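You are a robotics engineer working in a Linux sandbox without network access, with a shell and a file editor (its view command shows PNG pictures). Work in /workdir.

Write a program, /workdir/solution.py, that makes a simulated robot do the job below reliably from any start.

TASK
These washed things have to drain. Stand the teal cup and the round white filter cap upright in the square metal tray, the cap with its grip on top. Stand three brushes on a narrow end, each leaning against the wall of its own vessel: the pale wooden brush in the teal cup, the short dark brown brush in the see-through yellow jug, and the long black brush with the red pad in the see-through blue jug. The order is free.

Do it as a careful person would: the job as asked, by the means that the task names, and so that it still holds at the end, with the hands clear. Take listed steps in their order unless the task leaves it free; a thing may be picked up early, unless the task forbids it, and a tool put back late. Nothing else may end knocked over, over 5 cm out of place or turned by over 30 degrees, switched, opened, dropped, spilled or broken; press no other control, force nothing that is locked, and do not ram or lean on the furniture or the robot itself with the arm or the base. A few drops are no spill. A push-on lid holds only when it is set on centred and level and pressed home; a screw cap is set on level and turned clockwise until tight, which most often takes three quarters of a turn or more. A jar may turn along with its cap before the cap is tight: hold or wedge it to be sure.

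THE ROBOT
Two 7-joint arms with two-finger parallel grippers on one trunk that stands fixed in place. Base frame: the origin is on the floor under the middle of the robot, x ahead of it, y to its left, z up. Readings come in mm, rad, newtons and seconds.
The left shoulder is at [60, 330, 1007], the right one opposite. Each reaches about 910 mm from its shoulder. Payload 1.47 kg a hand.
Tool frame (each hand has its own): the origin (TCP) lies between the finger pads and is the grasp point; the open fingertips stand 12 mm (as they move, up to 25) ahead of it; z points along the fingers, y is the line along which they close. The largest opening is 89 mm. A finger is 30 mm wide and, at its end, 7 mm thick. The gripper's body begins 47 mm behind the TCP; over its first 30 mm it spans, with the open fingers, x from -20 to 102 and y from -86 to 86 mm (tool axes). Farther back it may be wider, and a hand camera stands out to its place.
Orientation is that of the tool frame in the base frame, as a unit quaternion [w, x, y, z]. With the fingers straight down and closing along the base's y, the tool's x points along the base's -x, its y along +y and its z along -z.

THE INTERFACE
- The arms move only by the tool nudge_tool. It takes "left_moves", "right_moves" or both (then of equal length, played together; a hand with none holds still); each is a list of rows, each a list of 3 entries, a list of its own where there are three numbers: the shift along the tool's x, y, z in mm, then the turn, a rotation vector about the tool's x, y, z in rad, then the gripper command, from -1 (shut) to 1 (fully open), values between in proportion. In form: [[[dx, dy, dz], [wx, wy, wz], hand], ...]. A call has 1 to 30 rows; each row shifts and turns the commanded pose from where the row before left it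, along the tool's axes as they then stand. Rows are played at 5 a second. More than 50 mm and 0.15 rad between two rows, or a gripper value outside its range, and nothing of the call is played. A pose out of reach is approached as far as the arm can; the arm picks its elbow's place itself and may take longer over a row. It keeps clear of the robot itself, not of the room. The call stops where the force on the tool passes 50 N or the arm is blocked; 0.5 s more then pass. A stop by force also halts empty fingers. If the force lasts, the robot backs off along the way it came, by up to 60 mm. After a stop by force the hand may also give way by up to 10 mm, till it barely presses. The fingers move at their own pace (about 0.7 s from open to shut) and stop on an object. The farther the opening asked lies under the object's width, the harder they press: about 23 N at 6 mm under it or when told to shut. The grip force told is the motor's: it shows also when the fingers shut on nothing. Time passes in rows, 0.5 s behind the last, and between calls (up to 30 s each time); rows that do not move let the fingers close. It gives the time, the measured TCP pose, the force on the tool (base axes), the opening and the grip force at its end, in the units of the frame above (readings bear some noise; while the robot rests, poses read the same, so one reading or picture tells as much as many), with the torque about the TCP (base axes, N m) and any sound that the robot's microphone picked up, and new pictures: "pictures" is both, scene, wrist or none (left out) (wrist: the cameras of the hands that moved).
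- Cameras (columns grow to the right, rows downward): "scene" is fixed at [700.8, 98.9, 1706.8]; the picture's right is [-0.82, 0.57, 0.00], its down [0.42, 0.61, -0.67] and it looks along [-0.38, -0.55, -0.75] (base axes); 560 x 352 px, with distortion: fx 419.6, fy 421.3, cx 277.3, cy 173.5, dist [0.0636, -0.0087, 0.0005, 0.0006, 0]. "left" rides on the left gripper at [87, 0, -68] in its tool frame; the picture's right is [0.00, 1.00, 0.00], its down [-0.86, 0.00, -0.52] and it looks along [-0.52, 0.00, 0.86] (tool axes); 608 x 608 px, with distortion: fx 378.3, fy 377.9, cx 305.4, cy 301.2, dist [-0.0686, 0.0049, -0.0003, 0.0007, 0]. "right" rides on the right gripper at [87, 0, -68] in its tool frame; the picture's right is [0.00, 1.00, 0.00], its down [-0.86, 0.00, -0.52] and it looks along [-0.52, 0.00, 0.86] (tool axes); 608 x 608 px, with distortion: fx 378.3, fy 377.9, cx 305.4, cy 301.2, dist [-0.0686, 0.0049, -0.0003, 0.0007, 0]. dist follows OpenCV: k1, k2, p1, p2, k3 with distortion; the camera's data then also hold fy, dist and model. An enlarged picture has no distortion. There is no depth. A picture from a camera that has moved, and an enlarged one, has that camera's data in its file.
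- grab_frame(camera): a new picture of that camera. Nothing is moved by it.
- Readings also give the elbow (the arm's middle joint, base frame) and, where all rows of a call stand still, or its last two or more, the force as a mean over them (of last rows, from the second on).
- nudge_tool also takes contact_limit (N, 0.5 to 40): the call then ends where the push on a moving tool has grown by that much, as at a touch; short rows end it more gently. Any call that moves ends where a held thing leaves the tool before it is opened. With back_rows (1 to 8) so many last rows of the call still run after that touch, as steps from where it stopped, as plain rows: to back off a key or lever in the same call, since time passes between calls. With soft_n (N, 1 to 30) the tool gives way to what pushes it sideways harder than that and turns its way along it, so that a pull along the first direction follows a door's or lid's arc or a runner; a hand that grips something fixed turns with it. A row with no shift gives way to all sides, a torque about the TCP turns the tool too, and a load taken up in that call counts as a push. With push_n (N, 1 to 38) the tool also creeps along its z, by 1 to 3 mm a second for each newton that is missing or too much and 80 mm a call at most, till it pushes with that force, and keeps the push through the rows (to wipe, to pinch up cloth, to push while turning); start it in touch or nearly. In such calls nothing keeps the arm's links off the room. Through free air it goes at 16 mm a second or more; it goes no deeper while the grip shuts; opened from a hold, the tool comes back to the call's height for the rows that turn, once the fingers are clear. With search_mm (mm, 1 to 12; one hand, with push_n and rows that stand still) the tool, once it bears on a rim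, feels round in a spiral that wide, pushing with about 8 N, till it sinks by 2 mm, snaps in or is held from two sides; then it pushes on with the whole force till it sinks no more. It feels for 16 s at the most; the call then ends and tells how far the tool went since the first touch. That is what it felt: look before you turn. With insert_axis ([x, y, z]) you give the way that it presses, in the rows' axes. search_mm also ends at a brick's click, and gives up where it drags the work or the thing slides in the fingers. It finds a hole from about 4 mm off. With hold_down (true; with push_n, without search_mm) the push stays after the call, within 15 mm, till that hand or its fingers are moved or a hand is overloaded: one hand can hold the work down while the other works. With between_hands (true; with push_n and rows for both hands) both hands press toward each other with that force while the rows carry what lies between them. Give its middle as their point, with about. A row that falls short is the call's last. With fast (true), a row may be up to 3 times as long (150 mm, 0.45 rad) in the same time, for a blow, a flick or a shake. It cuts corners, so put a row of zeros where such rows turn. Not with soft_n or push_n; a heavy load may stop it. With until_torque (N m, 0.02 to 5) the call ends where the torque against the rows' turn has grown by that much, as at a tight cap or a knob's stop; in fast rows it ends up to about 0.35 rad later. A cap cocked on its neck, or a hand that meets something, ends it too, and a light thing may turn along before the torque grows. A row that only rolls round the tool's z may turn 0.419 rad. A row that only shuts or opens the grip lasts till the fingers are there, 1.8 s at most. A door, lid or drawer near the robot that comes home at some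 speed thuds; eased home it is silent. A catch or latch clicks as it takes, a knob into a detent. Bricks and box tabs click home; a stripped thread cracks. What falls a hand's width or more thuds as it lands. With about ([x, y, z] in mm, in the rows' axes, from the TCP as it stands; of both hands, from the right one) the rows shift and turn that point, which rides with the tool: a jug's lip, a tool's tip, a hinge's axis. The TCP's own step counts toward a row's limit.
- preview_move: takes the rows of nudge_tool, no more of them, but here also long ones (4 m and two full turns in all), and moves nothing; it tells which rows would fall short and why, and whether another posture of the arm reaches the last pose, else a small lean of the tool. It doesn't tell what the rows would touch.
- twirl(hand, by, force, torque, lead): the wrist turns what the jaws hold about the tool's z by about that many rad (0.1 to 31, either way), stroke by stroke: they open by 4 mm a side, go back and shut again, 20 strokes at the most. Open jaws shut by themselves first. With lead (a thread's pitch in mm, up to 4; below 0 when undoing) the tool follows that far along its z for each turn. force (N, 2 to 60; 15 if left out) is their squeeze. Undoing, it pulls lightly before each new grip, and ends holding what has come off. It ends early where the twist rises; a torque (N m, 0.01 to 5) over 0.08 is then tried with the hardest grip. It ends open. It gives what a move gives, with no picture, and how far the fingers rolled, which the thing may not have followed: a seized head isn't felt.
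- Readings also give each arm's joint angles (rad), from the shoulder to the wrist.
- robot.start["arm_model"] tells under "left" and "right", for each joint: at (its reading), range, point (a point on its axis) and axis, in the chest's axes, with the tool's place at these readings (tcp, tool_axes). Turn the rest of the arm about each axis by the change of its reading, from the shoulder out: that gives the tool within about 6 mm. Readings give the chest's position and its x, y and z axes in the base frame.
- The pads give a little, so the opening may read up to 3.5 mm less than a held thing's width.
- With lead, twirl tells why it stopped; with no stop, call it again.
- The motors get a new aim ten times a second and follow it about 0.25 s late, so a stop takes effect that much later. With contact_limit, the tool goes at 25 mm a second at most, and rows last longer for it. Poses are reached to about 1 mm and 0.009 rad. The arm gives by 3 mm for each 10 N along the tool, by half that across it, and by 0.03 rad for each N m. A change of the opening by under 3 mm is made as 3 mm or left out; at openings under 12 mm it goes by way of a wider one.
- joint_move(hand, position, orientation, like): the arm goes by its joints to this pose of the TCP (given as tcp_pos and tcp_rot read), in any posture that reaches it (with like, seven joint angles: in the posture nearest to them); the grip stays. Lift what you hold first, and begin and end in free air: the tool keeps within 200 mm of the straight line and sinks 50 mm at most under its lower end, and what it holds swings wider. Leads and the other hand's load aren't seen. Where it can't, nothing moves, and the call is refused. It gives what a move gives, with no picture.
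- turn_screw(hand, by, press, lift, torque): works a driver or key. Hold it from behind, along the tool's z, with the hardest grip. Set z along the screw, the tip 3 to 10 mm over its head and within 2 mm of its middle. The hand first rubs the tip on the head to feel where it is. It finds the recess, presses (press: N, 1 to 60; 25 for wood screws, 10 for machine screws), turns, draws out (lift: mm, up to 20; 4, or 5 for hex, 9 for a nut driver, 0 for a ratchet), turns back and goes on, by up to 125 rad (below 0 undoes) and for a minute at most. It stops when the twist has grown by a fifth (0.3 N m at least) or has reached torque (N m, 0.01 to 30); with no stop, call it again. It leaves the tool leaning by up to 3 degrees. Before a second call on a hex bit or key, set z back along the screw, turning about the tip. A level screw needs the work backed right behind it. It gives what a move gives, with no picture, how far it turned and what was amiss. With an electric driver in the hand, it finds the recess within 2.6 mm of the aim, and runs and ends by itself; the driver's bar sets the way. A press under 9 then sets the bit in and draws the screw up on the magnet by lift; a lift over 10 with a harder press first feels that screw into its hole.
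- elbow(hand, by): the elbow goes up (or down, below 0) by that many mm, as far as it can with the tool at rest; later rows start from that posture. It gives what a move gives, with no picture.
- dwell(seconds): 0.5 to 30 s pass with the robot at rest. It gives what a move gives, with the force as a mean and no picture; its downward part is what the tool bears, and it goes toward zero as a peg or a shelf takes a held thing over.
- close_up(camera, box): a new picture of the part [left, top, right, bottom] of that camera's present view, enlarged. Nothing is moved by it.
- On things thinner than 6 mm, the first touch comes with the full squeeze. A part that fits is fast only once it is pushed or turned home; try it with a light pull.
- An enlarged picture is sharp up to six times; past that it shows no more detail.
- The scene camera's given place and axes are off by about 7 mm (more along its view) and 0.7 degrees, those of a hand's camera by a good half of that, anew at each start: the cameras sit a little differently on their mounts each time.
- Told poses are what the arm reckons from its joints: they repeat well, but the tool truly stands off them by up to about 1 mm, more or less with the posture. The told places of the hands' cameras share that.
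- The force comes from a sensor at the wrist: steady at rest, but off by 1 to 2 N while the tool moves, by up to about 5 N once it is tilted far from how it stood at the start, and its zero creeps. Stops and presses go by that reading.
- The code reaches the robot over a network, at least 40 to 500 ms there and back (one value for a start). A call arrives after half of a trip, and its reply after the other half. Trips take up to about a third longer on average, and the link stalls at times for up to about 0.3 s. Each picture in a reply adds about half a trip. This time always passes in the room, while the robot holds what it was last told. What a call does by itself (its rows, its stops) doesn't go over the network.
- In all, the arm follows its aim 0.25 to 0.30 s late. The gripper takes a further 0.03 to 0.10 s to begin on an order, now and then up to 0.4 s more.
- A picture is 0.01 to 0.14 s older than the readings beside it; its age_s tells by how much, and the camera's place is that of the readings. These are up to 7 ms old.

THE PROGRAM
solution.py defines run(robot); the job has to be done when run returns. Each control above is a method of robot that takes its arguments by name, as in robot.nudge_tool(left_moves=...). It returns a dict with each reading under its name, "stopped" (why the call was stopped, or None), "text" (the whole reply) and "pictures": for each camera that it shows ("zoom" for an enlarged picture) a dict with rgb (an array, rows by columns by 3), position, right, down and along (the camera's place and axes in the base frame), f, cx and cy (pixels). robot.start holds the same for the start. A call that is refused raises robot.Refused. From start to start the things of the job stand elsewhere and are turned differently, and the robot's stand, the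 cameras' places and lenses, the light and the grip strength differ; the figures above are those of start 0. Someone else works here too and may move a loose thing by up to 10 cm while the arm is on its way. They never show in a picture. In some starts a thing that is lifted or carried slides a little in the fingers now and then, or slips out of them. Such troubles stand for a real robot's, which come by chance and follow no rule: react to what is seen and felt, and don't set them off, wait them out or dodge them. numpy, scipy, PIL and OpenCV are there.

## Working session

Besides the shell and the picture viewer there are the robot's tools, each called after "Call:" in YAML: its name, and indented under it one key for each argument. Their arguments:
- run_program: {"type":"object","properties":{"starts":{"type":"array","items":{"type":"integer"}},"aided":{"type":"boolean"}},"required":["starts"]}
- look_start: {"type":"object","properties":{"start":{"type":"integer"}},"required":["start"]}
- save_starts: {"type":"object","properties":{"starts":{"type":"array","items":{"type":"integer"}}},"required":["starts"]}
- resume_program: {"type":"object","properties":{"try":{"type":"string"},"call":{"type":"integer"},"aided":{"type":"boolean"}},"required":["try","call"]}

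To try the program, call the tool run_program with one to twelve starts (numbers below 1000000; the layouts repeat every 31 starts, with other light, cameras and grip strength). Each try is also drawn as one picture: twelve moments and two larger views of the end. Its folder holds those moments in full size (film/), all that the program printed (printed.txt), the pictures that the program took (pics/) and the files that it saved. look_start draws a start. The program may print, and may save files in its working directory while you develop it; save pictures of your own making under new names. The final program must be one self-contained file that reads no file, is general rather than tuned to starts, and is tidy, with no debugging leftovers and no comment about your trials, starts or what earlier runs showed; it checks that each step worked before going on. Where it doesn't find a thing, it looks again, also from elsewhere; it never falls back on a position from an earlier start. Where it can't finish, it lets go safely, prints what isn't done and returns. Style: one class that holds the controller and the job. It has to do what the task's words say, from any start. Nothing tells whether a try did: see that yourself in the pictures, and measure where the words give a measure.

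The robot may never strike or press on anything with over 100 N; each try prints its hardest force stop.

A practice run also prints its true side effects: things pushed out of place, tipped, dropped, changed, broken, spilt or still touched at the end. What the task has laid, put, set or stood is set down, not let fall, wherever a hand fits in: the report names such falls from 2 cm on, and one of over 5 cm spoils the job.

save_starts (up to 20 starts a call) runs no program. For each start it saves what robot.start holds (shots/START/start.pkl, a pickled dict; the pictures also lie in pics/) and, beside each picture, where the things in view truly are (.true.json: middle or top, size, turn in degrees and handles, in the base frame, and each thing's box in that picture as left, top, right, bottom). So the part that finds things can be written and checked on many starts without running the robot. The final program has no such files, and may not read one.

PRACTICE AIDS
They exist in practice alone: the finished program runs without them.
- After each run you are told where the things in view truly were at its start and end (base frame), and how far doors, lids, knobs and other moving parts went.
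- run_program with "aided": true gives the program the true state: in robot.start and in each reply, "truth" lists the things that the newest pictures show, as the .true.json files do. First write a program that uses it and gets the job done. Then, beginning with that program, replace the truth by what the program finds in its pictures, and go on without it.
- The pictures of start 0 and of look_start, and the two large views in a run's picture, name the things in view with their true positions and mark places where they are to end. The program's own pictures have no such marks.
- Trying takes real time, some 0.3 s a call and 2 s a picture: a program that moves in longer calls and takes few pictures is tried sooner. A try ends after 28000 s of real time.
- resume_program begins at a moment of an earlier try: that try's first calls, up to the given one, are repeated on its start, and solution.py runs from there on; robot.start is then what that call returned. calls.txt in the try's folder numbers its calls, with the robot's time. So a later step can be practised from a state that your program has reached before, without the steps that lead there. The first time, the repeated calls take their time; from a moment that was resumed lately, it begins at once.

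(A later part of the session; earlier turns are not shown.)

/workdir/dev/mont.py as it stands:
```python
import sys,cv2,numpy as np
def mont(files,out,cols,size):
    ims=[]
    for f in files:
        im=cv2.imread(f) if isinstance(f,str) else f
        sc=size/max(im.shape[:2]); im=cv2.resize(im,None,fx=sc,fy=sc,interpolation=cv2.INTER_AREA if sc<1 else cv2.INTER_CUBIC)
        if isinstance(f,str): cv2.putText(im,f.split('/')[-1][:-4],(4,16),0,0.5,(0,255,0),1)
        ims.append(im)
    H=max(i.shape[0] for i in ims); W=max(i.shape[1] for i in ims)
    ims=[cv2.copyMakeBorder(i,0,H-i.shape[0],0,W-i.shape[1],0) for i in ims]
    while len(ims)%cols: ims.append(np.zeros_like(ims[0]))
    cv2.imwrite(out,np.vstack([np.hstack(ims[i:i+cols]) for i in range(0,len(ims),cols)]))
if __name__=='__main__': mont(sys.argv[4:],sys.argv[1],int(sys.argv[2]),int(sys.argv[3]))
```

```bash
cd /workdir && ls runs/013_start17 runs/013_start17/film | head -40; cat dev/dbg.py dev/truthworld.py; cat runs/013_start17/log.txt | cut -c1-150 | head -90
```

```text
runs/013_start17:
calls.pkl
calls.txt
cases.pkl
film
film.png
log.txt
pics
printed.txt
solution.py

runs/013_start17/film:
00_0s.png
01_17s.png
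02_46s.png
03_94s.png
04_117s.png
05_140s.png
06_175s.png
07_206s.png
08_255s.png
09_309s.png
10_386s.png
11_441s.png
import os; os.environ['OMP_NUM_THREADS']='1'; os.environ['OPENBLAS_NUM_THREADS']='1'
from truthworld import *
rooms=pickle.load(open('/workdir/dev/rooms.pkl','rb'))
np.set_printoptions(precision=2,suppress=True,linewidth=200)
def mk(i):
    s=pickle.load(open(f'/workdir/shots/{i}/start.pkl','rb'))
    d=Drainer(Record(start=s)); d.at=truth_of(i); d.at[ROOM]=rooms[i]; d.table=d.at[TRAY][2,3]; return d
from mont import mont
import time,glob
def err(n,T,G):
    E=inverse(G)@T; a=np.arctan2(E[1,0],E[0,0])/DEG; p=360/MODELS[n].symmetry
    return np.r_[(T-G)[:2,3],(a+p/2)%p-p/2]
def overlay(d,v,poses=None,box=None,zoom=1):
    im=(255*(v.rgb[:,:,::-1]/255.)**.75).astype('u1').copy(); im[v.free==0]=im[v.free==0]//2+np.uint8([60,0,60]); poses=poses or d.at
    if zoom!=1: im=cv2.resize(im,None,fx=zoom,fy=zoom,interpolation=cv2.INTER_CUBIC)
    for n in poses:
        P,N,I=d.visible(v,d.eye(v),n,poses)
        if len(P)>5:
            o,l,sc=edge_offsets(v,MODELS[n],P,N,I,3); g=l*np.exp(-.5*(o/(1+sc))**2)
            for p,k in zip((project(v,P)+.5)*zoom-.5,g): cv2.circle(im,np.round(p*8).astype(int),8,(0,255,0) if k>.3 else (0,0,255),-1,cv2.LINE_AA,3)
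    return im
def mkv(d,l):
    d.state={**d.state,**l['state']}; v=d.view(l['picture'],l['camera']); p=l['picture']; v.rgb=p['rgb']
    if 'dist' in p:
        K=lambda fy:np.array([[p['f'],0,p['cx']],[0,fy,p['cy']],[0,0,1]]); v.rgb=cv2.undistort(p['rgb'],K(p['fy']),np.array(p['dist']),None,K(p['f']))
    return v
import sys; sys.path.insert(0,'/workdir/dev')
import json,pickle
from core import *
NAMES={'steam water cup':CUP,'pump filter':CAP,'steel tray':TRAY,'collar brush':PALE,'suede brush':BROWN,'clothes brush':LONG,'measuring jug':YELLOW,'catch jug':BLUE}
def tpose(t):
    n=NAMES[t['name']]; off={YELLOW:17,BLUE:17.5}.get(n,0)
    return shift([*t['centre'][:2],t['foot_top_z'][0]+0.3])@turn(Z,t['yaw']*DEG)@shift([-off,0,0])
def truth_of(i):
    T={}
    for c in ['scene','left','right']:
        for t in json.load(open(f'/workdir/shots/{i}/pics/000_{c}.true.json'))['things']:
            if t['name'] in NAMES: T[NAMES[t['name']]]=tpose(t)
    return T
#24 survey table 893.2 room cupe(2,-0,0) traye(3,-2,0) palee(1,-0,0) browne(2,-0,0) longe(2,-0,0) yele(3,0,0) bluee(3,-0,1) cape(2,-0,-0)
#24 PLAN cup right ->tray cost 10.0 tilt 4 of cup cap brown long
#27    see cup rs m0.72 mv0.6 e(2,-0,0)
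#30    see cup r m0.58 mv81.8 e(1,0,0)
#31   take False
#35    see brown sss m0.34 mv0.6 e(2,0,0)
#35    see cap sss m0.33 mv0.9 e(1,0,-0)
#35 PLAN cup right ->tray cost 10.0 tilt 4 of cup cap brown long
#38    see cup rs m0.71 mv2.4 e(1,-1,0)
#41    see cup r m0.67 mv1.6 e(2,-0,0)
#43    grip 0 -> 2.8 25.3N
#44   take True
#47    see cup rs m0.78 mv4.3 e(2,0,1)
#47    see tray rs m0.81 mv1.1 e(3,-2,0)
#47    seat shift 4.1 w2.8
#51    see cup rs m0.67 mv1.3 e(2,0,0)
#51    see tray rs m0.81 mv0.9 e(3,-2,0)
#51    seat shift 2.1 w2.8
#54    grip 25 -> 24.8 0.0N touch=True dz-0.2
#57    see tray rs m0.81 mv1.6 e(3,-1,0)
#57    see cup rs m0.69 mv0.9 e(1,0,0)
#57   put cup done
#61    see brown sss m0.34 mv0.7 e(2,0,0)
#61    see cap sss m0.34 mv0.9 e(1,0,-0)
#61 PLAN cap right ->tray cost 2.9 tilt 30 of cap pale brown long
#64    see cap rs m0.44 mv0.5 e(2,-0,-0)
#67    see cap r m0.36 mv0.8 e(2,-0,-0)
#69    grip 0 -> 10.1 27.4N
#70   take True
#73    see cap rs m0.30 mv6.3 e(2,-2,1) tilt 2/3
#73    see tray rs m0.83 mv0.9 e(3,-0,0)
#73    seat shift 1.5 w10.1
#77    see cap rs m0.16 rival0.18@33 mv3.6 e(0,-2,4)
#77    see tray rs m0.80 mv2.5 e(3,-2,0)
#77    seat shift 2.3 w10.1
#80    grip 32 -> 31.8 0.1N touch=True dz6.6
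#83    see tray rs m0.79 mv2.4 e(2,-3,0)
#83    see cap rs m0.36 mv6.5 e(1,-2,0)
#83   put cap done
#88    see brown sss m0.34 mv0.7 e(2,0,0)
#88    see cap sss m0.24 mv1.3 e(-0,-1,0)
#88 PLAN pale right ->cup cost 1.3 tilt 51 of pale brown long
#91    see pale rs m0.54 mv1.3 e(1,-2,0)
#94    see pale r m0.50 mv0.8 e(1,-2,0)
#96    grip 0 -> 36.0 27.9N
#97   take True
#101    see pale rs m0.36 mv15.4 e(4,1,-4) tilt 83/80
#101    see cup rs m0.63 mv2.2 e(-0,2,0)
#101    seat shift 13.0 w36.0
#101   replan right ->cup cost 1.4 tilt 44
#104    see pale rs m0.40 mv5.0 e(2,1,-2) tilt 73/73
#104    see cup rs m0.63 mv0.4 e(-0,1,0)
#104    seat shift 5.0 w36.0
#108    see pale rs m0.29 rival0.35@29 mv2.5 e(0,2,-1) tilt 75/75
#108    see cup rs m0.56 mv0.4 e(-0,2,0)
#108    seat shift 0.4 w36.0
#111    grip 58 -> 58.1 0.0N touch=True dz-1.8
#114    see cup rs m0.59 mv1.2 e(0,1,0)
#114    see pale rs m0.45 rival0.47@28 mv8.3 e(1,1,-1) tilt 69/68
#114   put pale done
#118    see pale sss m0.32 mv15.9 e(7,6,-1) tilt 73/68
#118  inspect pale
#121    see pale sr m0.38 mv17.3 e(1,0,1) tilt 69/68
#122    see brown sss m0.35 mv0.7 e(2,0,0)
#122    see cap sss m0.10 rival0.02@137 mv0.9 e(0,-1,0)
#122 PLAN brown left ->yel cost 2.0 tilt 31 of brown long
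#125    see brown ls m0.37 mv1.3 e(1,-1,0)
#128    see brown l m0.40 mv1.4 e(2,-1,0)
#130    grip 0 -> 36.0 27.5N
#131   take True
#134    see brown ls m0.52 mv2.7 e(3,1,1) tilt 76/76
#134    see yel ls m0.53 mv2.4 e(3,2,0)
#134    seat shift 3.9 w36.0
#138    see brown ls m0.57 mv1.3 e(3,1,0) tilt 75/76
#138    see yel ls m0.48 mv5.1 e(0,1,0)
#138    seat shift 6.6 w36.0
#141    grip 45 -> 45.1 0.1N touch=True dz1.3
#144    see yel ls m0.50 mv0.3 e(0,2,0)
#144    see brown ls m0.61 mv4.5 e(3,-0,-1) tilt 75/75
#144   put brown done
#149    see pale sss m0.32 mv16.4 e(7,5,2) tilt 73/68
#149  inspect pale
#152    see pale sr m0.38 mv16.5 e(1,0,2) tilt 69/68
#153    see cap sss m0.10 rival0.02@137 mv0.9 e(0,-1,0)
#153 PLAN long right ->blue cost 1.2 tilt 88 of long
#156    see long rs m0.48 mv1.0 e(2,1,0)
#159    see long r m0.39 mv0.5 e(2,1,0)
#161    grip 0 -> 45.1 28.0N
#162   take True
#165    see long rs m0.46 mv2.5 e(1,-2,1) tilt 103/103
```

View /workdir/start0/pics/000_scene.png

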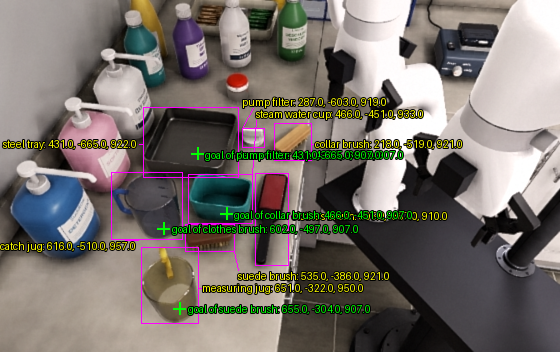

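View /workdir/runs/013_start17/film.png

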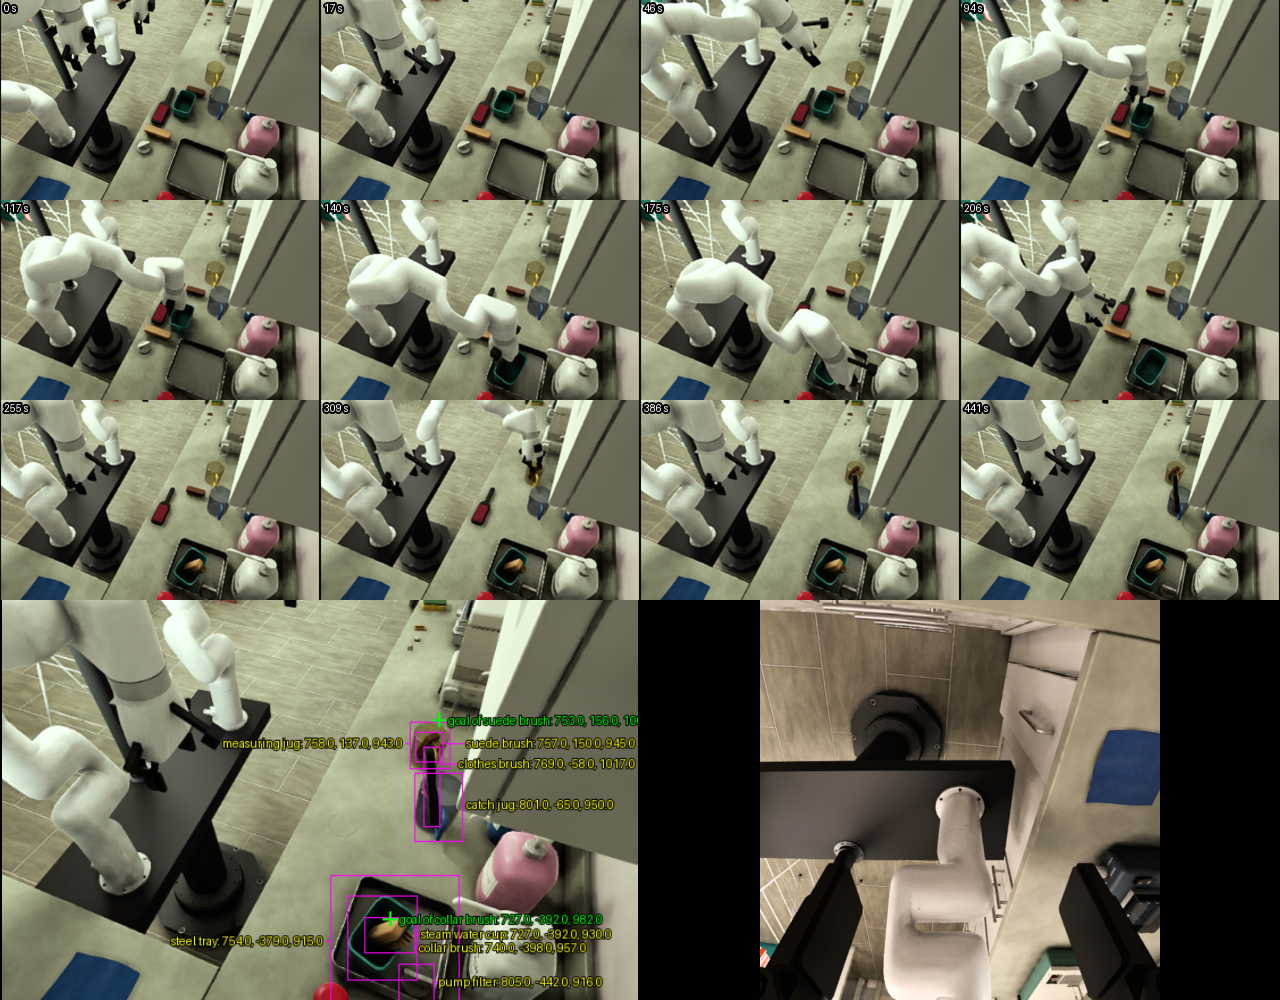

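```bash
cd /workdir && cat runs/013_start17/printed.txt | head -30; cat shots/0/pics/000_scene.true.json | python -c "
import json,sys
d=json.load(sys.stdin)
print([k for k in d])
for t in d['things']: print(t)
for k in d:
    if k!='things': print(k,d[k])
" | cut -c1-420
```

```text
['time_s', 'things']
{'name': 'clothes brush', 'centre': [395.0, -367.0, 910.0], 'size': [245.0, 60.0, 21.0], 'yaw': 47.0, 'tilt': 0, 'foot_top_z': [900.0, 921.0], 'box': [255, 173, 288, 265]}
{'name': 'catch jug', 'centre': [616.0, -510.0, 957.0], 'size': [142.0, 99.0, 115.0], 'yaw': -43.0, 'tilt': 0, 'foot_top_z': [900.0, 1015.0], 'handles': [[663.0, -553.0, 965.0]], 'box': [111, 172, 182, 239]}
{'name': 'suede brush', 'centre': [535.0, -386.0, 921.0], 'size': [100.0, 36.0, 42.0], 'yaw': 155.0, 'tilt': 0, 'foot_top_z': [900.0, 942.0], 'box': [185, 224, 234, 251]}
{'name': 'measuring jug', 'centre': [651.0, -322.0, 950.0], 'size': [130.0, 88.0, 100.0], 'yaw': -103.0, 'tilt': 0, 'foot_top_z': [900.0, 1000.0], 'handles': [[637.0, -379.0, 956.0]], 'box': [141, 247, 198, 323]}
{'name': 'steam water cup', 'centre': [466.0, -451.0, 933.0], 'size': [134.0, 84.0, 66.0], 'yaw': -43.0, 'tilt': 0, 'foot_top_z': [900.0, 966.0], 'box': [188, 174, 252, 223]}
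{'name': 'steel tray', 'centre': [431.0, -665.0, 922.0], 'size': [200.0, 200.0, 45.0], 'yaw': -43.0, 'tilt': 0, 'foot_top_z': [900.0, 945.0], 'box': [143, 107, 238, 177]}
{'name': 'pump filter', 'centre': [287.0, -603.0, 919.0], 'size': [58.0, 58.0, 38.0], 'yaw': 142.0, 'tilt': 0, 'foot_top_z': [900.0, 938.0], 'box': [242, 128, 264, 147]}
{'name': 'collar brush', 'centre': [218.0, -519.0, 921.0], 'size': [120.0, 36.0, 42.0], 'yaw': 13.0, 'tilt': 0, 'foot_top_z': [900.0, 942.0], 'box': [274, 123, 311, 160]}
time_s 0.0
```

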